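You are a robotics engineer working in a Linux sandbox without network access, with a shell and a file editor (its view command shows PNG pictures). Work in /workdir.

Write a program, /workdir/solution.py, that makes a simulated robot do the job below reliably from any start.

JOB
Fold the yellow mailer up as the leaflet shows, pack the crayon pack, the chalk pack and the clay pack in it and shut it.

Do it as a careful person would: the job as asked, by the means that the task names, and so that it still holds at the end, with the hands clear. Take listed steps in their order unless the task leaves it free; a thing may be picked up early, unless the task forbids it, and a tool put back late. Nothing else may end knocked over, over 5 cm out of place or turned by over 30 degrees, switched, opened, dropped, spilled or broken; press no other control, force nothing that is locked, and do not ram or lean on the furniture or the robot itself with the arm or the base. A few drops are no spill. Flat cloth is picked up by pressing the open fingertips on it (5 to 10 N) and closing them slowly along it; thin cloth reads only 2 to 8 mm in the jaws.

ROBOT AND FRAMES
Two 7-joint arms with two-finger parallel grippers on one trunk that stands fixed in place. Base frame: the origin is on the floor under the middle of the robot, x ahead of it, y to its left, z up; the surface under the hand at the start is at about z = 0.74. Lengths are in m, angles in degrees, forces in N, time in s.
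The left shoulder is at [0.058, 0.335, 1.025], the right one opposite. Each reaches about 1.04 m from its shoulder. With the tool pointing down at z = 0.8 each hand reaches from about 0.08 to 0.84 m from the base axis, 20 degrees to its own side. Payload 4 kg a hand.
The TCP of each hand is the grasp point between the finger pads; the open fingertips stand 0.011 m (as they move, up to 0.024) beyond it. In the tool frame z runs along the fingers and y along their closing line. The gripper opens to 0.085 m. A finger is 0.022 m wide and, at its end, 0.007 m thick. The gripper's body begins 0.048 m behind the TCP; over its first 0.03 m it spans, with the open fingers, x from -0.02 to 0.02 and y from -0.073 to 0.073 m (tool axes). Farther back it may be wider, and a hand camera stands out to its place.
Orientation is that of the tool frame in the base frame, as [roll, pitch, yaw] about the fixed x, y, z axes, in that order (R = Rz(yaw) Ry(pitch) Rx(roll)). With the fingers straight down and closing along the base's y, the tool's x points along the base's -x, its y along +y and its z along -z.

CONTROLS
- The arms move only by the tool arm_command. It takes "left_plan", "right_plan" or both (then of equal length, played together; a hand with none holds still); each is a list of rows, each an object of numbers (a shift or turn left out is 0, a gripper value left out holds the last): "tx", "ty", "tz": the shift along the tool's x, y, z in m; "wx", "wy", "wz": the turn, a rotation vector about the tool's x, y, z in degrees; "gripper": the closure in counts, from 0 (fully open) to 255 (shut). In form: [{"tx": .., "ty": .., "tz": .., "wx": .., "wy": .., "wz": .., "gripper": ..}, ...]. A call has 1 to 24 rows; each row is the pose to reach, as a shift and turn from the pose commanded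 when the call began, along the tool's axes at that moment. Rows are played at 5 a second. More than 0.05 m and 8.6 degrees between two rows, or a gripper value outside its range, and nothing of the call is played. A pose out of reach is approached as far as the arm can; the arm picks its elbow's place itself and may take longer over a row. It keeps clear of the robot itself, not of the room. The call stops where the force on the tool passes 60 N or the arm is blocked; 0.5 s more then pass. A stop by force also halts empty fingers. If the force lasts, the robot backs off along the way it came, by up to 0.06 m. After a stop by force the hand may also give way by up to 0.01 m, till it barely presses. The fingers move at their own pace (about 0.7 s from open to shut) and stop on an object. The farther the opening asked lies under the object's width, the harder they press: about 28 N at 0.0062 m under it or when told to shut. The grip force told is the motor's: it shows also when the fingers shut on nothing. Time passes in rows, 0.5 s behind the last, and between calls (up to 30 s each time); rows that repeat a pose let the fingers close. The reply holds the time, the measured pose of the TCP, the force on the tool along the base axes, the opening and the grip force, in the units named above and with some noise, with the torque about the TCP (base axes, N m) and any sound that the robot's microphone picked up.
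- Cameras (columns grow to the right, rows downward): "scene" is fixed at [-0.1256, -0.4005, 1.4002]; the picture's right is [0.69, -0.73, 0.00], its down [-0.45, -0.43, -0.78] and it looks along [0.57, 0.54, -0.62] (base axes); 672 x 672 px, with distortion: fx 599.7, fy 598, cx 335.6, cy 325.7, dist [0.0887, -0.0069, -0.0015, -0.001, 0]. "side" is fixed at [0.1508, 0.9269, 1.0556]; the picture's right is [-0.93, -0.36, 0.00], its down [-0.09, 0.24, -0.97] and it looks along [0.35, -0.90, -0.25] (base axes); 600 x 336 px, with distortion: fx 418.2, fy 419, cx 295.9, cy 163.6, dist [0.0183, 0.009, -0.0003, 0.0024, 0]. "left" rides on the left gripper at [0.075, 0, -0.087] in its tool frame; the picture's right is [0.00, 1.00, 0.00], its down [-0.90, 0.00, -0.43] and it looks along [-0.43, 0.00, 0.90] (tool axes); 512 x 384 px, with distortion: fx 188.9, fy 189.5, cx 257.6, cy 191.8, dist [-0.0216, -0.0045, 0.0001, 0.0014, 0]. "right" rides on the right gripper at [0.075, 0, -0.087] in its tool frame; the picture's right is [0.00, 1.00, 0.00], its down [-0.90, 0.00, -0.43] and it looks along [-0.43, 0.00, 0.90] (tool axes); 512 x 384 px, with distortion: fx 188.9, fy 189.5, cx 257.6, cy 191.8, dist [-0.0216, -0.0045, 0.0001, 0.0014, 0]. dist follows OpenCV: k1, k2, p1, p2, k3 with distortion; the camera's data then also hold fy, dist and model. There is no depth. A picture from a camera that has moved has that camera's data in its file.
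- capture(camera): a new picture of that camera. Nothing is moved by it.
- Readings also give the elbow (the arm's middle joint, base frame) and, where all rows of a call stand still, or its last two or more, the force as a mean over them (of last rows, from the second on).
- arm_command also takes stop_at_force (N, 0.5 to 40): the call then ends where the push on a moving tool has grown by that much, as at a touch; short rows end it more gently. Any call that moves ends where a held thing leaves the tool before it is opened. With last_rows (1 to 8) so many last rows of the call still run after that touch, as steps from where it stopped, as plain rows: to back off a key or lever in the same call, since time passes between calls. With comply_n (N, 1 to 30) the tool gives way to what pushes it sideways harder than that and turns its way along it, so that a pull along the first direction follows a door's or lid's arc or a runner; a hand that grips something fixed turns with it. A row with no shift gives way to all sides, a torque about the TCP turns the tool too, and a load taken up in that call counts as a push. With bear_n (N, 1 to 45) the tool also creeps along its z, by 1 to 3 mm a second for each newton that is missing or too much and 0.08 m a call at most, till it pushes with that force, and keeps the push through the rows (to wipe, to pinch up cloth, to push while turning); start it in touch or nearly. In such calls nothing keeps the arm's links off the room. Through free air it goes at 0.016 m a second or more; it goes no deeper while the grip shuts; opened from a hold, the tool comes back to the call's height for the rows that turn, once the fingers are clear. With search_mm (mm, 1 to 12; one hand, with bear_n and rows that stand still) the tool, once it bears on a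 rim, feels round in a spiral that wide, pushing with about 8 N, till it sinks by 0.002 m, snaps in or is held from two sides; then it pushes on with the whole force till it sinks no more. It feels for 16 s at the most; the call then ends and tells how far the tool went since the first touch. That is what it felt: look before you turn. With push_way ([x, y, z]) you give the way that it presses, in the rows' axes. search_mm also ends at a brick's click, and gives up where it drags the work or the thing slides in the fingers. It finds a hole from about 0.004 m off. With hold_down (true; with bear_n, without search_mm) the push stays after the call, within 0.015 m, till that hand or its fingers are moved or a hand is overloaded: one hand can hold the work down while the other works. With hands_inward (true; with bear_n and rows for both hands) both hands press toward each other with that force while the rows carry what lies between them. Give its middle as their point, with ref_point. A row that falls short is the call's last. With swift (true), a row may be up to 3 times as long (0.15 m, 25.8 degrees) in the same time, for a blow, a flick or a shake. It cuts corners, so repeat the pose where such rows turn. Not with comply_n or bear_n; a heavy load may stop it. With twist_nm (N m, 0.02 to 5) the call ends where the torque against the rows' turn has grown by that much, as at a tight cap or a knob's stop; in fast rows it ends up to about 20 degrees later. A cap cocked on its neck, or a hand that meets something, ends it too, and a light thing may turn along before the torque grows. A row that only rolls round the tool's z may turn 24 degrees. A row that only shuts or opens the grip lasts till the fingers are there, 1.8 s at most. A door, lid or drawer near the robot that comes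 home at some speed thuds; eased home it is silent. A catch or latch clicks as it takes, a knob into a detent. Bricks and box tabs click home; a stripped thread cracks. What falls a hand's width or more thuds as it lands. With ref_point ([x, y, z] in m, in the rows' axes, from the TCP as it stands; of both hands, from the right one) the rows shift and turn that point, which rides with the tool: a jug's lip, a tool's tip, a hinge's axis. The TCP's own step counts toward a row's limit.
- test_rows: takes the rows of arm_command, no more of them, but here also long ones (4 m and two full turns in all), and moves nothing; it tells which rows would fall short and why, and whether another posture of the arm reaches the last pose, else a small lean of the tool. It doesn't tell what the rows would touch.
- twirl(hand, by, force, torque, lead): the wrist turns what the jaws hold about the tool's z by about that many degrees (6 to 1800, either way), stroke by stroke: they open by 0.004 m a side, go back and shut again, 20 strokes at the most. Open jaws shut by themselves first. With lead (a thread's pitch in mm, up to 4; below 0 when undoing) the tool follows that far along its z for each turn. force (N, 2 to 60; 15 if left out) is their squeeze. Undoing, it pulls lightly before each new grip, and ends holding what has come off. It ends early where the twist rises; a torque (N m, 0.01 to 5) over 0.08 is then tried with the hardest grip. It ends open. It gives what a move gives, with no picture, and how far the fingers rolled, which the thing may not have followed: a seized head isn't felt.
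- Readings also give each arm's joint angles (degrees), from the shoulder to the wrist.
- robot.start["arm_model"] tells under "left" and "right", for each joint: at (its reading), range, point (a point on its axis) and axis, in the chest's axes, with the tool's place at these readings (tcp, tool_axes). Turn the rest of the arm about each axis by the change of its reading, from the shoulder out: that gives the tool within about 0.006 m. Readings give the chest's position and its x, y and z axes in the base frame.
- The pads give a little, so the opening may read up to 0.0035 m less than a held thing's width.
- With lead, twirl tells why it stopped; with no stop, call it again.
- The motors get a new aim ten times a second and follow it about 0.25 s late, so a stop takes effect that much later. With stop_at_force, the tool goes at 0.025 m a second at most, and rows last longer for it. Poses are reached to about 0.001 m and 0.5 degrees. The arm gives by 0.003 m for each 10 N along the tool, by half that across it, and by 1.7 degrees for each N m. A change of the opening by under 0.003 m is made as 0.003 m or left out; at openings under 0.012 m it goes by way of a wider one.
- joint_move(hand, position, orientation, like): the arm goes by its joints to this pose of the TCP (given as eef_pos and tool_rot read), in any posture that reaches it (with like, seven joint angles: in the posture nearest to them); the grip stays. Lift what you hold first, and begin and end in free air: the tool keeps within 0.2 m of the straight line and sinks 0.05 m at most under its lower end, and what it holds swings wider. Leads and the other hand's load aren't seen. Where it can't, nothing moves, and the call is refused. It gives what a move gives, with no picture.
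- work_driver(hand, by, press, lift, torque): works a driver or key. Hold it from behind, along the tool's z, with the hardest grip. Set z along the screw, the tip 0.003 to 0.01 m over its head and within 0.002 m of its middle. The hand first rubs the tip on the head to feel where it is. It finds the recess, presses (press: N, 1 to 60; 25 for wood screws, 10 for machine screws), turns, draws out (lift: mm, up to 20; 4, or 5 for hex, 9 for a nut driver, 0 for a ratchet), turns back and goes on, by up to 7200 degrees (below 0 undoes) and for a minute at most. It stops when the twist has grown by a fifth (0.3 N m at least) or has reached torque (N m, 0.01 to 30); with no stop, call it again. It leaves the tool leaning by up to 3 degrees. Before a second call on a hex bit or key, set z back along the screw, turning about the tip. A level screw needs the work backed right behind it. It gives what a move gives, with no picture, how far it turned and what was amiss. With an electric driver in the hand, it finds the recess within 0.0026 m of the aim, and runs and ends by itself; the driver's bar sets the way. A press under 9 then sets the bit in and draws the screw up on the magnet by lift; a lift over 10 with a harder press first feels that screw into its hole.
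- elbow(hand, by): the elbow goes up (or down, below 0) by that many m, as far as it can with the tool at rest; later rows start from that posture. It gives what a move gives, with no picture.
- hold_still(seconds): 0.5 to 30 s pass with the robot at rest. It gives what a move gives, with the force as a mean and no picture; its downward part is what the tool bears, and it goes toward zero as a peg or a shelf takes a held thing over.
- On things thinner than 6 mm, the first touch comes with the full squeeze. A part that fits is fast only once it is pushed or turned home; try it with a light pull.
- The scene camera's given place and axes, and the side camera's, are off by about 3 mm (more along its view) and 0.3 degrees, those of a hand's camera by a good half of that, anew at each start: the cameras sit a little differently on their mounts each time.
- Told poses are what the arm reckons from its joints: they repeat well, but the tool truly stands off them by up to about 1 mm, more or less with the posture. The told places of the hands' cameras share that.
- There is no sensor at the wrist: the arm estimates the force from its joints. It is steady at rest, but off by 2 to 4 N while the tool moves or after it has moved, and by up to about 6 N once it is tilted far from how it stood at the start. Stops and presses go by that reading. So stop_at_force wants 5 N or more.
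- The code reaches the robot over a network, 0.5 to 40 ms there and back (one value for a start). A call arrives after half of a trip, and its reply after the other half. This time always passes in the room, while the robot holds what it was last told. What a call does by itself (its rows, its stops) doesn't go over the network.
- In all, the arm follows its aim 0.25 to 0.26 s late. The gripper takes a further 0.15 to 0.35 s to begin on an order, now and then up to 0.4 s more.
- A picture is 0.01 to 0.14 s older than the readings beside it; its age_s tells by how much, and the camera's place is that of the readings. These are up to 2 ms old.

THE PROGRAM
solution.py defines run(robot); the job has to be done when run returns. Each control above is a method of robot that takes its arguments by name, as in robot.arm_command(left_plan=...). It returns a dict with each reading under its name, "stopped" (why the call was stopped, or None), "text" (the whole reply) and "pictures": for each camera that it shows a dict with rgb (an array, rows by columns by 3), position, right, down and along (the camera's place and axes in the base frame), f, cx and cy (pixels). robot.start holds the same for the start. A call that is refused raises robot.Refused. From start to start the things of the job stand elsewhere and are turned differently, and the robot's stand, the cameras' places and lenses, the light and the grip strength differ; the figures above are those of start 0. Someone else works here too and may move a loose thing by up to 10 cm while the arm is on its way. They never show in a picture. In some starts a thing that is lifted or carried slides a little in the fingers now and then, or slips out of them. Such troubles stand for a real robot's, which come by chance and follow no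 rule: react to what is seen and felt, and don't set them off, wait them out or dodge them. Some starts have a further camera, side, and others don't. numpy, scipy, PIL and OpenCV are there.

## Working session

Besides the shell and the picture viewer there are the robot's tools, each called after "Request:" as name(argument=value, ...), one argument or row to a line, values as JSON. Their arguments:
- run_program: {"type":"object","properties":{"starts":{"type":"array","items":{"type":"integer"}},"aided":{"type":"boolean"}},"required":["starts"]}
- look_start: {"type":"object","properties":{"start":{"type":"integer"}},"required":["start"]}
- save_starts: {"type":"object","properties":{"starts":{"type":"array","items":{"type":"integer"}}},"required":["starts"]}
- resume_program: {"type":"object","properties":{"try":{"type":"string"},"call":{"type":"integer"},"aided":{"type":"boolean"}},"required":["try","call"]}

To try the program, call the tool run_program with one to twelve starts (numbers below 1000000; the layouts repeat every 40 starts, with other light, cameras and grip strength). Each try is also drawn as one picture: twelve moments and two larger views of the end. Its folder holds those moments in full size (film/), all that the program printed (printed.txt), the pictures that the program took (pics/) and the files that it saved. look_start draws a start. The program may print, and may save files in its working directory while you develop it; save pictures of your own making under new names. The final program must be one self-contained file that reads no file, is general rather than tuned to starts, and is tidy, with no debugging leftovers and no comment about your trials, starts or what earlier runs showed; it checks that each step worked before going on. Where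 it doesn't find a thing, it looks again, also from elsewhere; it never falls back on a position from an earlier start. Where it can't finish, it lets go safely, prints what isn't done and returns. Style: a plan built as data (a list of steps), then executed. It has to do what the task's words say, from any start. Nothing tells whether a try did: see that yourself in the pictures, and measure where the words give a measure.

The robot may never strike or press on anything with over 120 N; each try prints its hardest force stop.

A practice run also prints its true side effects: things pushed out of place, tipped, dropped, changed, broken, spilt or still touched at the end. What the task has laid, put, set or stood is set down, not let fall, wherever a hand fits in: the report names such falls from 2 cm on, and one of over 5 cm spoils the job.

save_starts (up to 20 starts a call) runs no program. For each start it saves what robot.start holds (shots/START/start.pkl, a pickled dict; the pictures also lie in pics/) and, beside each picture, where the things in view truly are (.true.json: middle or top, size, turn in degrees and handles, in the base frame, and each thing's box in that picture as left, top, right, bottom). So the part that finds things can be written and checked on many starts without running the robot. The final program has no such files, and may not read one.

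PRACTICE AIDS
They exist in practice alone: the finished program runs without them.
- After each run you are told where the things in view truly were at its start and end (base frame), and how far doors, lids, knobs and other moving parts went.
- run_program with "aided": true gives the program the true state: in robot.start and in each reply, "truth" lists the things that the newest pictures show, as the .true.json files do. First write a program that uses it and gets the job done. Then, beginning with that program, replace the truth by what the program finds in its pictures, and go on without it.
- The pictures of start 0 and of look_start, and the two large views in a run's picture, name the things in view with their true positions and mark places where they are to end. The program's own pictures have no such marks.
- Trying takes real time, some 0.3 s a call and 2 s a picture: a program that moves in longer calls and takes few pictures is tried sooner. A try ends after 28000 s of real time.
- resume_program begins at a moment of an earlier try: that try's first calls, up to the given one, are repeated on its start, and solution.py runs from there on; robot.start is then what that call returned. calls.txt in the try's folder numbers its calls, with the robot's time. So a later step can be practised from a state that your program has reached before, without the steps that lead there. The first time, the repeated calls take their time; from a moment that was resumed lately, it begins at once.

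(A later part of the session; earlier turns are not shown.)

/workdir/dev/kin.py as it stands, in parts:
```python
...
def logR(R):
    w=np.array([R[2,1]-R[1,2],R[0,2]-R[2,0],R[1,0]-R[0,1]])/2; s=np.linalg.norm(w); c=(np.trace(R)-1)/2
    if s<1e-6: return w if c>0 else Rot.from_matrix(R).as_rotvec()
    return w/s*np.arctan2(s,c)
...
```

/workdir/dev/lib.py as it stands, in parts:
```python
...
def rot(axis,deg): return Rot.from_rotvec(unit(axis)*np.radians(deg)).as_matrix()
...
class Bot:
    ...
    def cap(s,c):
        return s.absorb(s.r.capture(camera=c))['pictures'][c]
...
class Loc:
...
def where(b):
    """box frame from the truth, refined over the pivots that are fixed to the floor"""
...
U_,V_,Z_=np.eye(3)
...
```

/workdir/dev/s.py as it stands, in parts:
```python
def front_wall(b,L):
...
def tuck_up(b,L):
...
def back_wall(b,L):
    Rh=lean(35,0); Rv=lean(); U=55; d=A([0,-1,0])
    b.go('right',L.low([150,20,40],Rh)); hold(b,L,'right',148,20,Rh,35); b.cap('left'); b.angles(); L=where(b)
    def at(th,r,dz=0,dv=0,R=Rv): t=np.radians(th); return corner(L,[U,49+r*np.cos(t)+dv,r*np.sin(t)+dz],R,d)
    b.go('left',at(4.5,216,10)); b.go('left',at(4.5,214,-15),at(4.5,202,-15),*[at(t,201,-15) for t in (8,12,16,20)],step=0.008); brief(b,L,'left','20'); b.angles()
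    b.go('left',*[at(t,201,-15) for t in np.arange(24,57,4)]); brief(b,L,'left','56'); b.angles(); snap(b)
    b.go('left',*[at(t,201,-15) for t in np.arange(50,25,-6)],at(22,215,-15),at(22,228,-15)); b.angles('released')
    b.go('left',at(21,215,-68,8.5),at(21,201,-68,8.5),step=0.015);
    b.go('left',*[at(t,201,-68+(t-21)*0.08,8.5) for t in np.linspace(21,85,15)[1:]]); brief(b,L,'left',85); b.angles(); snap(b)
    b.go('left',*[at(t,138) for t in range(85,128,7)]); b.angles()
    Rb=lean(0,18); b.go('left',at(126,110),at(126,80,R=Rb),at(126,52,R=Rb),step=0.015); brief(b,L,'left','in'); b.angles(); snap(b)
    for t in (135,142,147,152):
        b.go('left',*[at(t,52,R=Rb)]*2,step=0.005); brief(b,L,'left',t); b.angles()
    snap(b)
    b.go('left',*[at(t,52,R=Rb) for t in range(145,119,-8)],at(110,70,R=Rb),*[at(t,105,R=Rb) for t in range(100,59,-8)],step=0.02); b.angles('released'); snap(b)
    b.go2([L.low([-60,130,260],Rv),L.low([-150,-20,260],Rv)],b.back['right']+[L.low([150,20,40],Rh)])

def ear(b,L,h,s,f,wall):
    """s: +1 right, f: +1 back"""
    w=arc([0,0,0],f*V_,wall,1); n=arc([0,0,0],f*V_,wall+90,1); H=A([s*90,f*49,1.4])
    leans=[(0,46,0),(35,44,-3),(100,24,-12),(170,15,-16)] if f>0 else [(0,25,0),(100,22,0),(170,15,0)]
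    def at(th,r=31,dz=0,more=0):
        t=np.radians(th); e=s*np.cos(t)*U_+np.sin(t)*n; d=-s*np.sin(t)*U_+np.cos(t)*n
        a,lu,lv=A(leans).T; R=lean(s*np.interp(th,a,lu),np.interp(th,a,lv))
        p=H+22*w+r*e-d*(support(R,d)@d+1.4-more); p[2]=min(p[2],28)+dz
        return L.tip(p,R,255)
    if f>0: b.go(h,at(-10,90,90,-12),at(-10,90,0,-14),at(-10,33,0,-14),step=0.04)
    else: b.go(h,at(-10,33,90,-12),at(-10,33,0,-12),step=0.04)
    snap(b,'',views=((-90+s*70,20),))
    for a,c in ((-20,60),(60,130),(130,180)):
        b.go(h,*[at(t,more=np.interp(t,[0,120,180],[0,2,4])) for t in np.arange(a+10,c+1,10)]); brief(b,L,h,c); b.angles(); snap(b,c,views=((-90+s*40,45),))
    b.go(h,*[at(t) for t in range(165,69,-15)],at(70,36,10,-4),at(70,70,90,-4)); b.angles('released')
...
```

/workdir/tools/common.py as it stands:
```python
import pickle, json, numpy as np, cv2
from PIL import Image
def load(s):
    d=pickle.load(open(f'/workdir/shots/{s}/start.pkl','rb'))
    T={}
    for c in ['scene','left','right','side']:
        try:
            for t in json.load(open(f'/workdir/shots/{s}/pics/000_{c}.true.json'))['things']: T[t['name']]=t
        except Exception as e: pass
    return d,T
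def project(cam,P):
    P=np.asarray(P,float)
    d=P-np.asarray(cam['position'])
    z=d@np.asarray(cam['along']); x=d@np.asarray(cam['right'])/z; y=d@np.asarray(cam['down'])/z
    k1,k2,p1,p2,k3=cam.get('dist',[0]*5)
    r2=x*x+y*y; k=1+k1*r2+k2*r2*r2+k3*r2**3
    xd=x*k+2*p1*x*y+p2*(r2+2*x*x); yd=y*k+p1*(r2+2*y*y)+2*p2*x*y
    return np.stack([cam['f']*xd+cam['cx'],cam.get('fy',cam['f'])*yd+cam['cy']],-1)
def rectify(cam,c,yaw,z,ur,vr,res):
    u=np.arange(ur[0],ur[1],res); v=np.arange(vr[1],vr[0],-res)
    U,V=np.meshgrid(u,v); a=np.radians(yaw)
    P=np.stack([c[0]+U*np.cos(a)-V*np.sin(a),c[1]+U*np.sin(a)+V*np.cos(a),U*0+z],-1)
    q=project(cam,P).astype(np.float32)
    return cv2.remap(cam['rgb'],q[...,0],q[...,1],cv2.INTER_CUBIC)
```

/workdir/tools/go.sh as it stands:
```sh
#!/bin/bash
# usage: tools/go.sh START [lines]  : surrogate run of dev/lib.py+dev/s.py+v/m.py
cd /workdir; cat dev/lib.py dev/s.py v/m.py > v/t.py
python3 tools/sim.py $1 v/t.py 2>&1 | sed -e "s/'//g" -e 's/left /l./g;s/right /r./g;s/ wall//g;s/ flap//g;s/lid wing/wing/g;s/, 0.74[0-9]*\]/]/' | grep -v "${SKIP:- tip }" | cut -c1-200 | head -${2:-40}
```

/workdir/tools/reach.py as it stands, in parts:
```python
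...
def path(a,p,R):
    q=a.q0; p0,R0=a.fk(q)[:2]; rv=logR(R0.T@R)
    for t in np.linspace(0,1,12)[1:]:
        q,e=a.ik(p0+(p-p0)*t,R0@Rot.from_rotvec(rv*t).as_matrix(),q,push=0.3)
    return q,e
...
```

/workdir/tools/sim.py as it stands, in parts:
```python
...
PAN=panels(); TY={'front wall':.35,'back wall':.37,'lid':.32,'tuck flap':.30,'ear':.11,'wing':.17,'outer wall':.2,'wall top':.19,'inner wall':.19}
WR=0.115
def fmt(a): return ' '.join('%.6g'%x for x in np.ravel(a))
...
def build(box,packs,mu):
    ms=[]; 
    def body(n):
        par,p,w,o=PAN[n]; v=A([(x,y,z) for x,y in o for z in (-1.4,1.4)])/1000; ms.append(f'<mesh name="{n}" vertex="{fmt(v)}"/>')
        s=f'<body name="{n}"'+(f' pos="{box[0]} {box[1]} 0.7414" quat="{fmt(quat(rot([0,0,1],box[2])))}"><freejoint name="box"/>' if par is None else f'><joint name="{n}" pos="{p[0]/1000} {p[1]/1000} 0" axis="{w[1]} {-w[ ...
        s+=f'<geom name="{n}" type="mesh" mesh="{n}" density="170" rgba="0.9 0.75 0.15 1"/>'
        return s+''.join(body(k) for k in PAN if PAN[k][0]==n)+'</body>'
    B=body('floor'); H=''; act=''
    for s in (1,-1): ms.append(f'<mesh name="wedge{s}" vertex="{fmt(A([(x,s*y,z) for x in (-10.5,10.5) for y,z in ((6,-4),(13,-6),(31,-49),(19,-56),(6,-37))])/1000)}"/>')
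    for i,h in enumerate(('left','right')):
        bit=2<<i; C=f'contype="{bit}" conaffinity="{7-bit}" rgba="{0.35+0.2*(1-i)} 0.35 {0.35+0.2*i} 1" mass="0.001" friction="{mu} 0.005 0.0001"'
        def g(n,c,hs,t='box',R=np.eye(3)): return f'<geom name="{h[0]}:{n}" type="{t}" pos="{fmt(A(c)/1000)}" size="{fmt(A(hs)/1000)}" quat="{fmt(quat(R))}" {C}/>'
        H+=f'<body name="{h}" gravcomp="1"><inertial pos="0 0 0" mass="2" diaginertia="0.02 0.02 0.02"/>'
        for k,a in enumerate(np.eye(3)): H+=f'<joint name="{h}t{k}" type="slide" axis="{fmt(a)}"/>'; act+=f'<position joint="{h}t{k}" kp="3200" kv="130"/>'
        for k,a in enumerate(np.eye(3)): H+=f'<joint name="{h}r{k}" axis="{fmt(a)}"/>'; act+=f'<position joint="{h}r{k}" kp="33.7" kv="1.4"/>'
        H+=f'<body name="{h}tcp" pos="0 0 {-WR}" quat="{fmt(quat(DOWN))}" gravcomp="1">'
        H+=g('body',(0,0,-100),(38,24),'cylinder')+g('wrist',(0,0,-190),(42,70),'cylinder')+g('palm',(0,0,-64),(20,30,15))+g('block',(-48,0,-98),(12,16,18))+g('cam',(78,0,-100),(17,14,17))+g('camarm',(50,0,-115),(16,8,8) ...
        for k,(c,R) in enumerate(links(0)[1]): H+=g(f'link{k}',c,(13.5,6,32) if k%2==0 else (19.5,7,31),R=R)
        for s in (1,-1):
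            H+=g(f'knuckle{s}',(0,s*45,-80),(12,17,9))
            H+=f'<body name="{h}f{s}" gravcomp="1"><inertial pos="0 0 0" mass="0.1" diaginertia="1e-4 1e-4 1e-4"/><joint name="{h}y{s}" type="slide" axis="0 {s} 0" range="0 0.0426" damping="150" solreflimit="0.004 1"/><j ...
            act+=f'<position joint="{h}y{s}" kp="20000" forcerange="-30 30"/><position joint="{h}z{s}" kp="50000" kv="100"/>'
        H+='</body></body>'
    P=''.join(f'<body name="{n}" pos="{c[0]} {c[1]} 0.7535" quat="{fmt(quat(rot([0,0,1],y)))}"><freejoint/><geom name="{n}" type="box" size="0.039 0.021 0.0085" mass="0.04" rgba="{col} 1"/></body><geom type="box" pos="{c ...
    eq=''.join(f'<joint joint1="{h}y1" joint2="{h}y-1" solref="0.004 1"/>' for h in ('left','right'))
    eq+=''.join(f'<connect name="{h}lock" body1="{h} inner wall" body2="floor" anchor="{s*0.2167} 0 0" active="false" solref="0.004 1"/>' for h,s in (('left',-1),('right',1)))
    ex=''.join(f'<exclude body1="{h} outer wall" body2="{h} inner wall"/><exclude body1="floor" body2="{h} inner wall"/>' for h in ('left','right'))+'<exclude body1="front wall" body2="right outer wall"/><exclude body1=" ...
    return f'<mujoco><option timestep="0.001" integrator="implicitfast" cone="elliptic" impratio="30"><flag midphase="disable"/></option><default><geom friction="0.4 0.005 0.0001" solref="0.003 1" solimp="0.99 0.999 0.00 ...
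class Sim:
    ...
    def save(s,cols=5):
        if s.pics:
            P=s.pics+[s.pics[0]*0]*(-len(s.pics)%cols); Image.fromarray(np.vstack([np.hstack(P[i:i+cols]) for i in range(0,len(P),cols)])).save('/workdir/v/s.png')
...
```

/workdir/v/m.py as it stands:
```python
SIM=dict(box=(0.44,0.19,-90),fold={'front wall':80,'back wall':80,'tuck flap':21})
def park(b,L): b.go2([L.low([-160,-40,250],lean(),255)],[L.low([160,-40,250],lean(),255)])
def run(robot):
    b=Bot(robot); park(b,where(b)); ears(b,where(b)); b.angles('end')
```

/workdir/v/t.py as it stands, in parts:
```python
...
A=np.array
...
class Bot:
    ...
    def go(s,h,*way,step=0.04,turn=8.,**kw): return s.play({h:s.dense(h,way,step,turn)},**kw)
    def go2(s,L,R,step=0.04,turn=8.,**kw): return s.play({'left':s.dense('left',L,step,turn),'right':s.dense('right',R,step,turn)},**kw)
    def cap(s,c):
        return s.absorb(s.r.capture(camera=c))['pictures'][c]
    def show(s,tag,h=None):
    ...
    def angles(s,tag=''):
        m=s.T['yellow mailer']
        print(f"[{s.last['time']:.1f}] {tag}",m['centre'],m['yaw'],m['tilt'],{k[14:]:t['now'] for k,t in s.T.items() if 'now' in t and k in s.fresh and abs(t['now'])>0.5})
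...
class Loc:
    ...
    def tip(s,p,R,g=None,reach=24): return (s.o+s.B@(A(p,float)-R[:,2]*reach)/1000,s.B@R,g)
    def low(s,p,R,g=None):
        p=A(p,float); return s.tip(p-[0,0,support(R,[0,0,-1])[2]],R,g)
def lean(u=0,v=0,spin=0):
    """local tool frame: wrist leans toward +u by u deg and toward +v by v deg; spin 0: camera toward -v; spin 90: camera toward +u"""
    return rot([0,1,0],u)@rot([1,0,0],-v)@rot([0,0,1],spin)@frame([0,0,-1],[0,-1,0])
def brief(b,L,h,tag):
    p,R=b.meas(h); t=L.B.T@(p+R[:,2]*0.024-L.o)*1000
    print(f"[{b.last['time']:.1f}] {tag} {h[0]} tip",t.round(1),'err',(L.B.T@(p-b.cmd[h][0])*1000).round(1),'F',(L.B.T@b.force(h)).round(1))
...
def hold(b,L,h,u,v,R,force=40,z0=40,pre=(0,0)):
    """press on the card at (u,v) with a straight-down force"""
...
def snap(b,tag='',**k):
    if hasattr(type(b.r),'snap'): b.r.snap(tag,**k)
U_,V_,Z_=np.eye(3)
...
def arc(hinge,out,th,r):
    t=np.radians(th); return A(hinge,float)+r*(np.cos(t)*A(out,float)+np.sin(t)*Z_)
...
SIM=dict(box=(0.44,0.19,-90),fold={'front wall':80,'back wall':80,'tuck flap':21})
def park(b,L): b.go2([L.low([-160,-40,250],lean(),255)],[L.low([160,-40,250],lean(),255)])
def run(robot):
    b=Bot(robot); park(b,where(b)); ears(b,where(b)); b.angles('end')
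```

```bash
cd /workdir; python3 - <<'EOF'
s=open('dev/s.py').read()
s=s[:s.index('def ear(')]
s+='''TIP=A([(x,y,z) for x in (-11,11) for y,z in ((-7,0),(7,0),(-12,-6),(12,-6))],float)
def reach(R,d): return (TIP@R.T@d).max()
def ear(b,L,h,s,f,wall):
    """s: +1 right, f: +1 back"""
    w=arc([0,0,0],f*V_,wall,1); n=arc([0,0,0],f*V_,wall+90,1); H=A([s*90,f*49,1.4])
    leans=[(0,48,12),(35,46,2),(70,38,-12),(110,30,-16),(170,26,-18)] if f>0 else [(0,28,-15),(90,28,-5),(170,26,0)]
    def at(th,r=35,dz=0,more=0):
        t=np.radians(th); e=s*np.cos(t)*U_+np.sin(t)*n; d=-s*np.sin(t)*U_+np.cos(t)*n
        a,lu,lv=A(leans).T; R=lean(s*np.interp(th,a,lu),np.interp(th,a,lv))
        p=H+15*w+r*e-d*(reach(R,d)+1.4-more); p[2]=np.interp(th,[0,90,180],[16,19,16])+dz
        return L.tip(p,R,255)
    if f>0: b.go(h,at(-10,90,90,-12),at(-10,90,0,-14),at(-10,35,0,-14),step=0.04)
    else: b.go(h,at(-10,35,90,-12),at(-10,35,0,-12),step=0.04)
    snap(b,'',views=((-90+s*70,20),))
    for a,c in ((-20,60),(60,130),(130,180)):
        b.go(h,*[at(t,more=np.interp(t,[0,120,180],[0,2,4])) for t in np.arange(a+10,c+1,10)]); brief(b,L,h,c); b.angles(); snap(b,c,views=((-90+s*40,45),))
    b.go(h,*[at(t) for t in range(165,69,-15)],at(70,40,10,-4),at(70,70,90,-4)); b.angles('released')
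def ears(b,L):
    T=lambda k: b.T['yellow mailer '+k]['now']
    for s,h,o in ((1,'right','left'),(-1,'left','right')):
        Rh=lean(-s*(20 if s>0 else 6),-4); u=-s*(10 if s>0 else 30)
        b.go2(*[[L.low([u,-20,130],Rh,255)],[L.low([s*170,-70,130],lean(s*25,0),255)]][::s])
        hold(b,L,o,u,0,Rh,42,z0=60)
        ear(b,L,h,s,-1,T('front wall')); ear(b,L,h,s,1,T('back wall'))
        b.go(o,*b.back[o],L.low([u,-20,130],Rh))
'''
open('dev/s.py','w').write(s)
EOF
tools/go.sh 34
```

```text
   ## call 7 [] {r:wedge>r.front ear: 9.0}
[9.5]  [0.4407, 0.1834] -90.1 0.0 {front: 92.0, back: 81.1, tuck: 21.0, r.front ear: 61.7}
   ## call 8 [] {r:wedge>r.front ear: 7.5}
[11.2]  [0.4402, 0.1827] -90.6 0.0 {front: 75.4, back: 81.1, tuck: 21.0, r.front ear: 137.8}
   ## call 9 [] {r:wedge>r.front ear: 2.9}
[12.5]  [0.4393, 0.1815] -91.3 0.2 {front: 72.7, back: 81.2, tuck: 21.0, r.front ear: 177.9}
   ## call 10 [] {r:wedge>r.front ear: 1.7}
[15.0] released [0.4386, 0.1794] -92.1 0.0 {front: 79.3, back: 81.1, tuck: 21.0, r.front ear: 101.1}
   ## call 12 [] {r:link>r.wing: 4.6, l:block>lid: 7.9, r:wedge>r.back ear: 8.4}
[19.0]  [0.4313, 0.1839] -100.5 0.1 {front: 79.9, back: 90.0, lid: -1.5, tuck: 20.7, r.front ear: 100.5, r.back ear: 12.7, r.wing: 26.6}
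   ## call 13 [] {l:block>lid: 9.7, r:link>r.wing: 26.7, r:wedge>r.back ear: 36.4}
[20.7]  [0.4308, 0.2053] -104.7 0.1 {front: 79.5, back: 91.0, lid: -5.0, tuck: 21.1, r.front ear: 100.3, r.back ear: 72.3, r.wing: 98.6}
   ## call 14 [] {l:block>lid: 3.8, r:link>r.wing: 17.9, r:wedge>r.back ear: 49.5}
[22.0]  [0.4374, 0.2228] -96.4 0.1 {front: 79.4, back: 82.6, lid: -1.2, tuck: 21.0, r.front ear: 100.1, r.back ear: 90.6, r.wing: 109.4}
   ## call 15 [] {r:link>r.wing: 8.2, r:wedge>r.back ear: 24.8, l:block>lid: 1.9}
[24.5] released [0.4373, 0.2134] -96.8 0.0 {front: 79.1, back: 81.1, tuck: 21.0, r.front ear: 99.9, r.back ear: 48.3, r.wing: 61.4}
   ## call 20 [l.near limit j4] {}
   ## call 21 [] {r:link>r.front ear: 13.4}
[32.7]  [0.446, 0.2085] -102.7 0.0 {front: 92.3, back: 79.3, tuck: 21.1, r.front ear: 98.7, r.back ear: 47.7, r.wing: 60.2}
   ## call 22 [] {l:link>front: 10.2, r:knuckle>r.wing: 0.3, l:wedge>front: 10.5}
[34.4]  [0.4561, 0.2026] -110.7 0.0 {front: 92.4, back: 76.5, tuck: 21.3, r.front ear: 98.7, r.back ear: 47.7, r.wing: 59.9}
   ## call 23 [] {l:link>front: 14.0, l:wedge>front: 9.1, r:knuckle>r.wing: 0.4}
[35.7]  [0.4561, 0.2026] -110.7 0.0 {front: 86.2, back: 76.4, tuck: 21.2, r.front ear: 98.8, r.back ear: 47.6, r.wing: 60.3}
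   ## call 24 [] {l:link>front: 8.6, r:knuckle>r.wing: 0.8, l:wedge>front: 8.2}
[38.2] released [0.4589, 0.2029] -112.4 0.0 {front: 81.3, back: 76.0, tuck: 21.0, r.front ear: 98.8, r.back ear: 47.6, r.wing: 60.3}
   ## call 25 [] {r:knuckle>r.wing: 0.4}
   ## call 26 [] {r:knuckle>r.wing: 0.4, l:link>l.front ear: 17.3}
[42.2]  [0.4576, 0.2025] -112.0 0.0 {front: 79.4, back: 76.0, tuck: 21.1, r.front ear: 98.9, r.back ear: 47.5, r.wing: 61.0, l.front ear: -2.8}
   ## call 27 [] {l:link>l.front ear: 58.1, l:wedge>l.front ear: 15.3, r:knuckle>r.wing: 0.4}
[43.9]  [0.4433, 0.1837] -104.6 0.0 {front: 78.6, back: 80.1, tuck: 21.0, r.front ear: 98.9, r.back ear: 47.5, r.wing: 59.7, l.front ear: 12.3}
   ## call 28 [] {l:link>l.front ear: 0.6}
[45.2]  [0.4433, 0.1838] -104.6 0.0 {front: 78.8, back: 80.0, tuck: 21.0, r.front ear: 98.9, r.back ear: 47.5, r.wing: 59.9, l.front ear: 15.1}
   ## call 29 [] {l:link>l.front ear: 0.9}
[47.7] released [0.4433, 0.1839] -104.6 0.0 {front: 78.5, back: 79.8, tuck: 21.0, r.front ear: 98.9, r.back ear: 47.5, r.wing: 60.1, l.front ear: 15.2}
[49.2] end [0.445, 0.1914] -104.3 0.0 {front: 79.5, back: 79.3, tuck: 21.0, r.front ear: 98.9, r.back ear: 47.5, r.wing: 60.0, l.front ear: 15.3}
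sim 30 calls 49 s; real 8 hardest 53
```

```bash
cd /workdir; SKIP=zzz tools/go.sh 34 9
```

```text
[6.3] hold l tip [-7.2 -0.3  5.4] err [ 7.3  0.1 15.4] F [ 1.8  0.4 40. ]
   ## call 7 [] {r:wedge>r.front ear: 9.0}
[9.5] 60 r tip [120.1 -30.8  17.1] err [ 1.6 -2.3 -0.8] F [ 2.4 -3.1 -0.5]
[9.5]  [0.4407, 0.1834] -90.1 0.0 {front: 92.0, back: 81.1, tuck: 21.0, r.front ear: 61.7}
   ## call 8 [] {r:wedge>r.front ear: 7.5}
[11.2] 130 r tip [ 78.1 -17.6  17.3] err [ 1.8  0.7 -0.3] F [2.9 0.9 0.5]
[11.2]  [0.4402, 0.1827] -90.6 0.0 {front: 75.4, back: 81.1, tuck: 21.0, r.front ear: 137.8}
   ## call 9 [] {r:wedge>r.front ear: 2.9}
[12.5] 180 r tip [ 56.2 -40.6  15.7] err [ 1.1  2.3 -0.3] F [1.6 3.  0.1]
```

View /workdir/v/s.png

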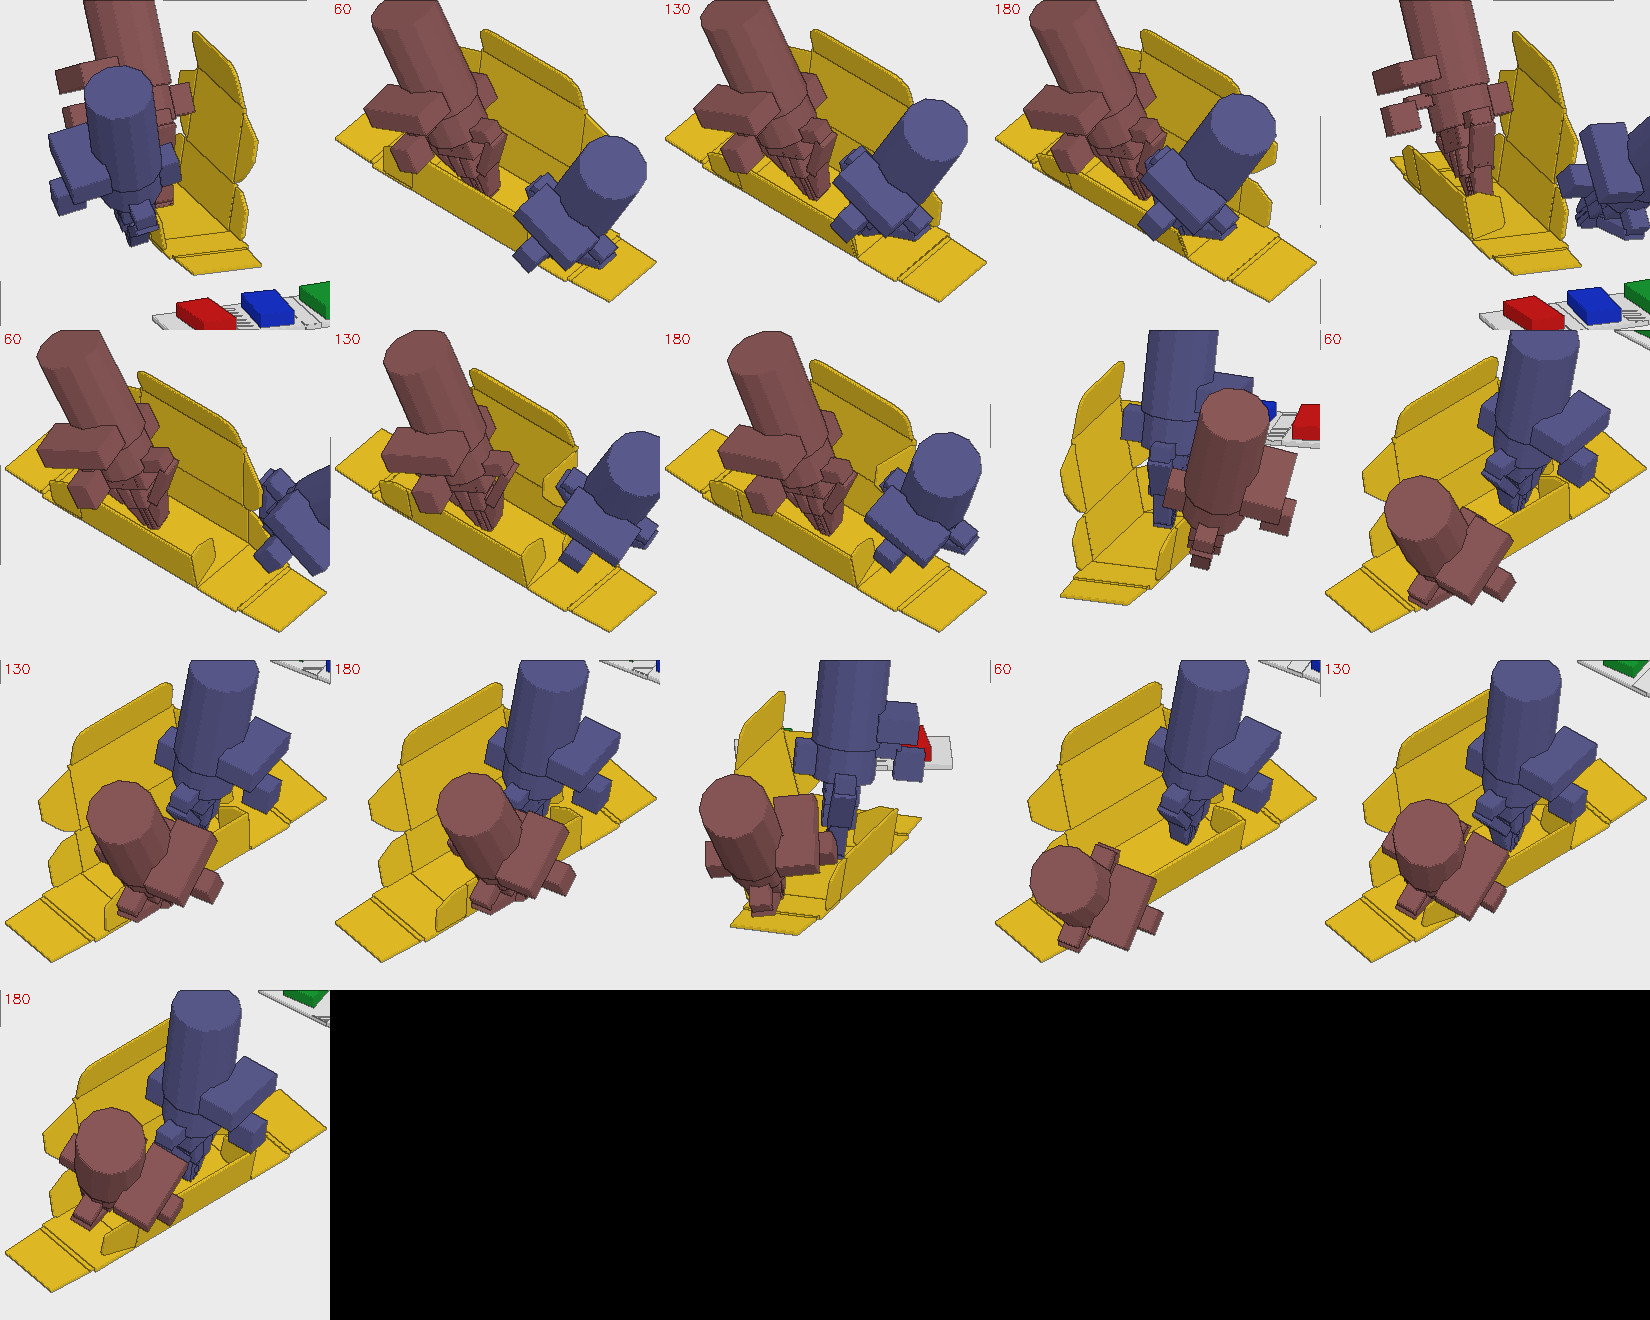

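```bash
cd /workdir; sed -i 's/^WR=0.115/WR=0.095/; s/cone="elliptic" impratio="30"/cone="elliptic" impratio="30" noslip_iterations="2"/' tools/sim.py; tools/go.sh 34 | cut -c1-170; python3 - <<'EOF'
import sys; sys.path.insert(0,'tools')
from common import *
for s in range(40):
    d,T=load(s); m=T['yellow mailer']
    o=[(k,np.round(t.get('centre',t.get('top',[0,0]))[:2],2).tolist()) for k,t in T.items() if not k.startswith(('yellow mailer','crayon','chalk','clay','art goods','mailer leaf'))]
    print(s,np.round(m['centre'][:2],2),o)
EOF
```

```text
   ## call 7 [] {r:wedge>r.front ear: 8.2}
[9.5]  [0.4402, 0.1837] -90.4 0.0 {front: 91.5, back: 81.1, tuck: 21.0, r.front ear: 63.2}
   ## call 8 [] {r:wedge>r.front ear: 7.3}
[11.2]  [0.4397, 0.1835] -90.9 0.0 {front: 75.7, back: 81.1, tuck: 21.0, r.front ear: 136.7}
   ## call 9 [] {r:wedge>r.front ear: 2.9}
[12.5]  [0.4389, 0.1825] -91.6 0.1 {front: 72.3, back: 81.2, tuck: 21.0, r.front ear: 177.2}
   ## call 10 [] {r:wedge>r.front ear: 2.0}
[15.0] released [0.4384, 0.181] -92.3 0.2 {front: 79.2, back: 81.3, tuck: 21.0, r.front ear: 100.9}
   ## call 12 [] {l:block>lid: 2.6, r:link>r.wing: 16.7, r:wedge>r.back ear: 4.9}
[19.0]  [0.4362, 0.1864] -94.2 0.0 {front: 79.5, back: 81.1, tuck: 21.1, r.front ear: 100.8, r.back ear: 53.5, r.wing: 37.0}
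   ## call 13 [] {r:link>r.wing: 10.1, r:wedge>r.back ear: 10.1, r:block>r.wing: 5.2}
[20.7]  [0.437, 0.186] -93.3 0.0 {front: 79.1, back: 74.1, tuck: 21.1, r.front ear: 100.7, r.back ear: 145.1, r.wing: 27.4}
   ## call 14 [] {r:block>r.wing: 0.6}
[22.0]  [0.4377, 0.1841] -92.5 0.1 {front: 79.0, back: 58.1, lid: -0.6, tuck: 20.7, r.front ear: 100.7, r.back ear: 178.3, r.wing: 27.6}
   ## call 15 [] {r:wedge>r.back ear: 1.3}
[24.5] released [0.4377, 0.1815] -92.7 0.1 {front: 79.2, back: 81.2, tuck: 20.9, r.front ear: 100.7, r.back ear: 101.5, r.wing: 27.6}
   ## call 20 [l.near limit j4] {}
   ## call 21 [] {l:wedge>l.front ear: 3.6}
[32.7]  [0.4387, 0.1866] -92.7 0.0 {front: 92.3, back: 79.9, tuck: 20.9, r.front ear: 100.7, r.back ear: 101.5, r.wing: 27.6, l.front ear: 46.2}
   ## call 22 [] {l:wedge>l.front ear: 8.2}
[34.4]  [0.4387, 0.1866] -92.7 0.0 {front: 79.7, back: 79.8, tuck: 20.9, r.front ear: 100.7, r.back ear: 101.5, r.wing: 27.6, l.front ear: 131.4}
   ## call 23 [] {l:wedge>l.front ear: 3.8}
[35.7]  [0.4387, 0.1866] -92.7 0.0 {front: 67.6, back: 79.8, tuck: 20.9, r.front ear: 100.7, r.back ear: 101.5, r.wing: 27.6, l.front ear: 178.1}
   ## call 24 [] {l:wedge>l.front ear: 1.6}
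[38.2] released [0.4386, 0.1865] -92.7 0.0 {front: 78.1, back: 79.8, tuck: 20.9, r.front ear: 100.7, r.back ear: 101.5, r.wing: 27.6, l.front ear: 101.4}
   ## call 26 [] {r:block>lid: 0.9, l:wedge>l.back ear: 3.3}
[42.2]  [0.4385, 0.1865] -92.7 0.0 {front: 78.0, back: 85.8, tuck: 20.9, r.front ear: 100.7, r.back ear: 101.5, r.wing: 27.6, l.front ear: 101.4, l.back ear: 55.8}
   ## call 27 [] {r:block>lid: 0.5, l:wedge>l.back ear: 4.1}
[43.9]  [0.4385, 0.1865] -92.7 0.0 {front: 78.0, back: 82.7, tuck: 20.9, r.front ear: 100.7, r.back ear: 101.5, r.wing: 27.6, l.front ear: 101.4, l.back ear: 124.0}
   ## call 28 [] {l:wedge>l.back ear: 3.7}
[45.2]  [0.4385, 0.1865] -92.7 0.0 {front: 78.0, back: 67.6, tuck: 20.9, r.front ear: 100.7, r.back ear: 101.5, r.wing: 27.6, l.front ear: 101.4, l.back ear: 172.2}
   ## call 29 [] {l:wedge>l.back ear: 1.1}
[47.7] released [0.4384, 0.1865] -92.7 0.0 {front: 78.1, back: 77.7, tuck: 20.9, r.front ear: 100.7, r.back ear: 101.5, r.wing: 27.6, l.front ear: 101.4, l.back ear: 97.9
[49.2] end [0.4384, 0.1865] -92.7 0.0 {front: 78.1, back: 78.6, tuck: 20.9, r.front ear: 100.7, r.back ear: 101.5, r.wing: 27.6, l.front ear: 101.4, l.back ear: 97.9}
sim 30 calls 49 s; real 10 hardest 42
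0 [0.35 0.21] [('green plug', [0.48, -0.33])]
1 [0.35 0.21] [('green plug', [0.48, -0.33]), ('green lead', [0.59, -0.34])]
2 [0.33 0.18] [('green plug', [0.48, -0.35]), ('green lead', [0.59, -0.34]), ('blue plug', [0.48, -0.39])]
3 [0.32 0.18] [('green plug', [0.48, -0.33])]
4 [0.35 0.32] []
5 [0.43 0.06] []
6 [0.35 0.16] [('green plug', [0.48, -0.35]), ('green lead', [0.59, -0.34])]
7 [0.34 0.18] [('green plug', [0.48, -0.35]), ('green lead', [0.59, -0.34]), ('blue plug', [0.48, -0.41]), ('blue lead', [0.59, -0.4])]
8 [0.34 0.18] [('green plug', [0.48, -0.33])]
9 [0.39 0.21] []
10 [0.4  0.16] []
11 [0.4  0.11] [('green plug', [0.58, -0.4]), ('blue plug', [0.58, -0.46]), ('green lead', [0.69, -0.39])]
12 [0.32 0.25] [('green plug', [0.48, -0.3]), ('green lead', [0.59, -0.29]), ('blue plug', [0.48, -0.34])]
13 [0.41 0.08] [('green plug', [0.58, -0.45]), ('blue plug', [0.58, -0.51]), ('green lead', [0.69, -0.44])]
14 [0.36 0.16] [('green plug', [0.53, -0.4]), ('blue plug', [0.53, -0.44]), ('green lead', [0.64, -0.39])]
15 [0.36 0.08] [('green plug', [0.53, -0.45])]
16 [0.38 0.18] [('green plug', [0.58, -0.33])]
17 [0.4 0.2] [('green plug', [0.58, -0.35])]
18 [0.38 0.18] [('green plug', [0.53, -0.4])]
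19 [0.37 0.16] []
20 [0.31 0.2 ] [('green plug', [0.48, -0.3]), ('green lead', [0.59, -0.29])]
21 [0.35 0.19] [('green plug', [0.53, -0.33])]
22 [0.34 0.17] [('green plug', [0.48, -0.35])]
23 [0.41 0.21] [('green plug', [0.58, -0.3])]
24 [0.35 0.21] []
25 [0.33 0.12] [('green plug', [0.48, -0.43])]
26 [0.35 0.15] [('green plug', [0.48, -0.35]), ('green lead', [0.59, -0.34]), ('blue plug', [0.48, -0.41]), ('blue lead', [0.59, -0.4])]
27 [0.31 0.28] [('blue plug', [0.48, -0.36]), ('green plug', [0.48, -0.28]), ('blue lead', [0.59, -0.35]), ('green lead', [0.59, -0.29])]
28 [0.51 0.16] []
29 [0.35 0.21] [('green plug', [0.48, -0.35])]
30 [0.39 0.31] [('green plug', [0.53, -0.25])]
31 [0.43 0.17] [('green plug', [0.58, -0.38])]
32 [0.32 0.16] [('green plug', [0.48, -0.35]), ('green lead', [0.59, -0.34]), ('blue plug', [0.48, -0.39])]
33 [0.4  0.21] []
34 [0.35 0.16] [('green plug', [0.53, -0.38])]
35 [0.31 0.17] [('green plug', [0.48, -0.35])]
36 [0.32 0.26] [('green plug', [0.48, -0.3]), ('green lead', [0.59, -0.29])]
37 [0.33 0.2 ] []
38 [0.4  0.18] [('green plug', [0.53, -0.4]), ('green lead', [0.64, -0.39]), ('blue plug', [0.53, -0.44])]
39 [0.34 0.14] [('green plug', [0.53, -0.3]), ('blue plug', [0.53, -0.36]), ('green lead', [0.64, -0.29]), ('blue lead', [0.64, -0.35])]
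```

```bash
cd /workdir; python3 - <<'EOF'
import sys; sys.path.insert(0,'tools')
from common import *
ims=[]
for s in (0,5,13,15,25,4,28,39):
    d,T=load(s); m=T['yellow mailer']
    im=rectify(d['pictures']['scene'],(0.5,0.2),-90,0.74,(-0.75,0.75),(-0.4,0.55),0.003).copy()
    for y in np.arange(-0.5,1.0,0.1): c=int((0.2-y+0.75)/0.003); cv2.line(im,(c,0),(c,8),(255,0,0)); cv2.putText(im,'%.1f'%y,(c-10,20),0,0.3,(255,0,0))
    for x in np.arange(0.2,1.0,0.1): r=int((0.55-(x-0.5))/0.003); cv2.line(im,(0,r),(8,r),(255,0,0)); cv2.putText(im,'%.1f'%x,(10,r+3),0,0.3,(255,0,0))
    cv2.putText(im,str(s),(450,300),0,0.7,(255,0,0)); ims.append(im[:316,:500])
Image.fromarray(np.vstack([np.hstack(ims[i:i+2]) for i in range(0,8,2)])).save('v/a.png')
EOF
```

```text
(no output)
```

View /workdir/v/a.png

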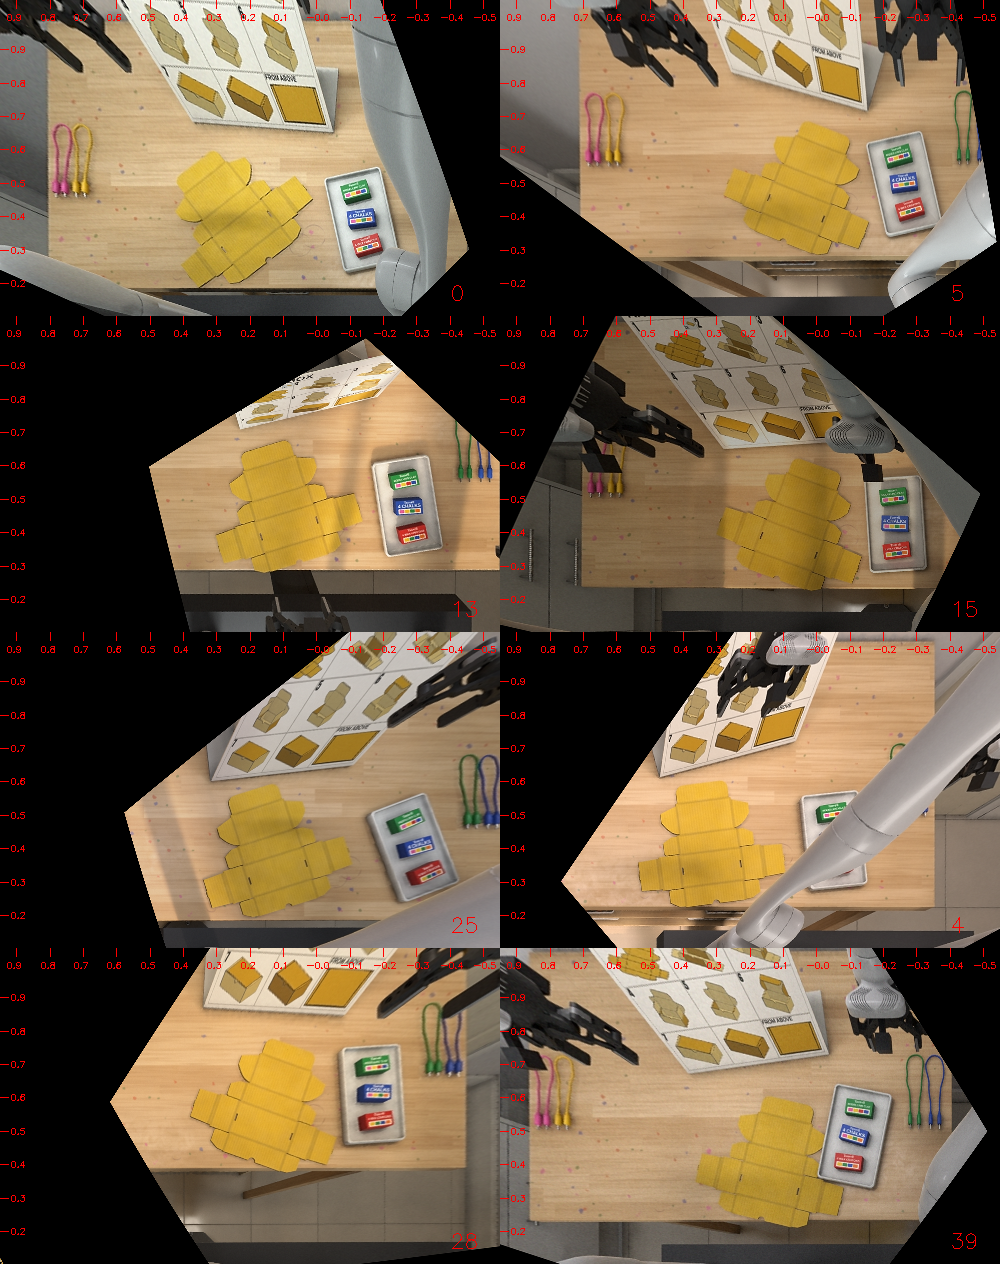

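```bash
cd /workdir
python3 - <<'EOF'
s=open('dev/s.py').read()
s+='''def park(b,L): b.go2([L.low([-160,-40,250],lean(),255)],[L.low([160,-40,250],lean(),255)])
def drag(b,L,x,y,yaw,spots,force=10):
    yaw0=np.degrees(np.arctan2(L.B[1,0],L.B[0,0])); R=lean(); o=A([x,y,0.74])
    def both(M,z): return [[M.low([*p,z],R,255)] for p in spots]
    b.go2(*both(L,120)); b.go2(*both(L,10)); b.go2(*both(L,2.8-force*.31),step=0.006); brief(b,L,'left','drag'); brief(b,L,'right','drag')
    n=int(max(np.linalg.norm(o-L.o)/0.012,abs(yaw-yaw0)/4))+2; P=[[],[]]
    for k in range(1,n+1):
        M=Loc(L.o+(o-L.o)*k/n,rot(Z_,yaw0+(yaw-yaw0)*k/n))
        for q,w in zip(P,both(M,2.8-force*.31)): q+=w
    b.go2(*P); brief(b,M,'left','dragged'); brief(b,M,'right','dragged'); b.angles()
    b.go2(*both(M,10),step=0.008); b.go2(*both(M,120))
def see(b):
    for c in ('scene',): b.cap(c)
    b.angles('see'); return where(b)
'''
s=s.replace("def at(th,r=35,dz=0,more=0)","def at(th,r=36,dz=0,more=0)").replace("at(-10,90,90,-12),at(-10,90,0,-14),at(-10,35,0,-14)","at(-10,80,90,-12),at(-10,70,15,-14),at(-10,38,0,-14)").replace("(0,48,12),(35,46,2)","(0,50,12),(35,48,2)")
s=s.replace("ear(b,L,h,s,-1,T('front wall')); ear(b,L,h,s,1,T('back wall'))","ear(b,where(b),h,s,-1,T('front wall')); ear(b,where(b),h,s,1,T('back wall'))")
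s=s.replace("Rh=lean(-s*(20 if s>0 else 6),-4); u=-s*(10 if s>0 else 30)","Rh=lean(-s*6,-10); u=-s*28; L=where(b)")
s=s.replace("b.go2([L.low([-60,130,260],Rv),L.low([-150,-20,260],Rv)],b.back['right']+[L.low([150,20,40],Rh)])","b.go2([L.low([0,150,250],Rv),L.low([-160,-40,250],Rv)],b.back['right']+[L.low([170,0,120],Rv)])")
s=s.replace("for t in (135,142,147,152):","for t in (138,147,153):")
open('dev/s.py','w').write(s)
s=open('dev/lib.py').read()
s=s.replace("if k in b.fresh","if k in b.fresh")
open('dev/lib.py','w').write(s)
EOF
cat > v/m.py <<'EOF'
def run(robot):
    b=Bot(robot); L=see(b); drag(b,L,L.o[0],0.23,-100,((-60,170),(125,0)))
    front_wall(b,see(b)); tuck_up(b,see(b)); back_wall(b,where(b))
    drag(b,see(b),0.45,0.23,-105,((-170,0),(170,0))); L=see(b); park(b,L); ears(b,L); see(b)
EOF
SKIP=' tip \|wedge>.*ear' tools/go.sh 0 200 | grep -E '##|see|sim|Error'
```

```text
[0.2] see [0.352, 0.209] -52.0 0.0 {}
[8.8] see [0.3504, 0.2293] -97.7 0.0 {}
[32.4] see [0.3521, 0.2297] -96.4 0.0 {front: 76.1}
   ## call 48 [] {l:link>tuck: 7.8}
   ## call 49 [] {l:link>tuck: 8.3}
   ## call 50 [] {l:link>tuck: 2.4}
[73.0] see [0.3439, 0.2218] -92.0 0.0 {front: 75.3, back: 74.4, lid: 4.0, tuck: 15.3}
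[79.6] see [0.4477, 0.2299] -104.7 0.0 {front: 74.5, back: 73.8, lid: 3.6, tuck: 15.3}
   ## call 88 [l.UNREACHABLE j6, l.near limit j7] {}
[126.3] see [0.4497, 0.2286] -104.8 0.0 {front: 72.6, back: 73.0, lid: 3.6, tuck: 15.3, r.front ear: 101.3, r.back ear: 100.3, l.front ear: 101.4, l.back ear: 101.4}
sim 94 calls 126 s; real 26 hardest 49
```

```bash
cd /workdir; cat > v/k.py <<'EOF'
import sys; sys.path.insert(0,'tools')
from common import *
for f in ('lib','kin'): exec(open(f'dev/{f}.py').read())
st,T=load(0); a=Arm(st,'left'); print(np.degrees(a.lo),np.degrees(a.hi))
for x,y,yaw in ((.45,.23,-105),(.45,.23,-95),(.45,.18,-100),(.45,.3,-95),(.40,.23,-100),(.5,.23,-95)):
    L=Loc(A([x,y,.74]),rot(Z_,yaw)); out=[]
    for p,R in (((-165,85,106),lean(-50,12)),((-165,85,106),lean(-30,12)),((-128,80,16),lean(-50,12)),((-128,80,16),lean(-46,12)),((-128,80,16),lean(-50,12,15))):
        q=a.q0; p0,R0=a.fk(q)[:2]; P,RR,_=L.tip(p,R); rv=logR(R0.T@RR)
        for k in range(1,21): q,e=a.ik(p0+(P-p0)*k/20,R0@Rot.from_rotvec(rv*k/20).as_matrix(),q,push=.15)
        out.append('%s %.0f'%(np.degrees(q)[[3,5,6]].round().astype(int),e*1000))
    print(x,y,yaw,out)
EOF
python3 v/k.py
```

```text
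[-175. -126. -175.    2. -175. -117. -175.] [175. 126. 175. 145. 175. 117. 175.]
0.45 0.23 -105 ['[ 35 117 175] 57', '[ 52 112 173] 0', '[ 46 117 175] 24', '[ 50 117 175] 7', '[ 46 106 171] 0']
0.45 0.23 -95 ['[ 54 110 171] 0', '[ 64  98 167] 0', '[ 61 103 172] 0', '[ 63  99 171] 0', '[ 61  93 166] 0']
0.45 0.18 -100 ['[ 52 109 171] 0', '[ 63  97 167] 0', '[ 59 102 172] 0', '[ 62  98 171] 0', '[ 59  92 166] 0']
0.45 0.3 -95 ['[ 40 117 175] 43', '[ 56 110 172] 0', '[ 50 117 175] 14', '[ 53 116 175] 0', '[ 50 105 171] 0']
0.4 0.23 -100 ['[ 61 111 171] 0', '[ 72  98 167] 0', '[ 68 104 171] 0', '[ 70 100 170] 0', '[ 68  93 166] 0']
0.5 0.23 -95 ['[ 36 117 175] 17', '[ 49 105 171] 0', '[ 45 115 175] 0', '[ 48 109 174] 0', '[ 45 100 170] 0']
```

```bash
cd /workdir; python3 - <<'EOF'
s=open('dev/s.py').read()
s=s.replace("R=lean(s*np.interp(th,a,lu),np.interp(th,a,lv))\n        p=H","R=lean(s*np.interp(th,a,lu),np.interp(th,a,lv),np.interp(th,[35,110],[12,0])*(s<0<f))\n        p=H")
open('dev/s.py','w').write(s)
EOF
cat > v/m.py <<'EOF'
def run(robot):
    b=Bot(robot); L=see(b); drag(b,L,L.o[0],0.23,-97,((-60,170),(125,0)))
    front_wall(b,see(b)); tuck_up(b,see(b)); back_wall(b,where(b))
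    drag(b,see(b),0.43,0.22,-95,((-170,0),(170,0))); L=see(b); park(b,L); ears(b,L); see(b)
EOF
SKIP=' tip \|wedge>.*ear' tools/go.sh 0 200 | grep -E '##|see|sim|Error'; cp v/t.py solution.py
```

```text
[0.2] see [0.352, 0.209] -52.0 0.0 {}
[8.6] see [0.3504, 0.2294] -94.7 0.0 {}
[32.2] see [0.3519, 0.2298] -93.5 0.0 {front: 76.1}
   ## call 48 [] {l:link>tuck: 7.7}
   ## call 49 [] {l:link>tuck: 8.3}
   ## call 50 [] {l:link>tuck: 2.7}
[72.8] see [0.3441, 0.2216] -89.3 0.0 {front: 75.4, back: 74.4, lid: 3.5, tuck: 15.3}
[79.2] see [0.4273, 0.22] -94.9 0.0 {front: 74.4, back: 73.8, lid: 3.2, tuck: 15.3}
[125.9] see [0.4293, 0.2191] -95.0 0.0 {front: 72.7, back: 73.0, lid: 3.1, tuck: 15.3, r.front ear: 101.3, r.back ear: 100.2, l.front ear: 101.4, l.back ear: 101.4}
sim 94 calls 126 s; real 27 hardest 50
```

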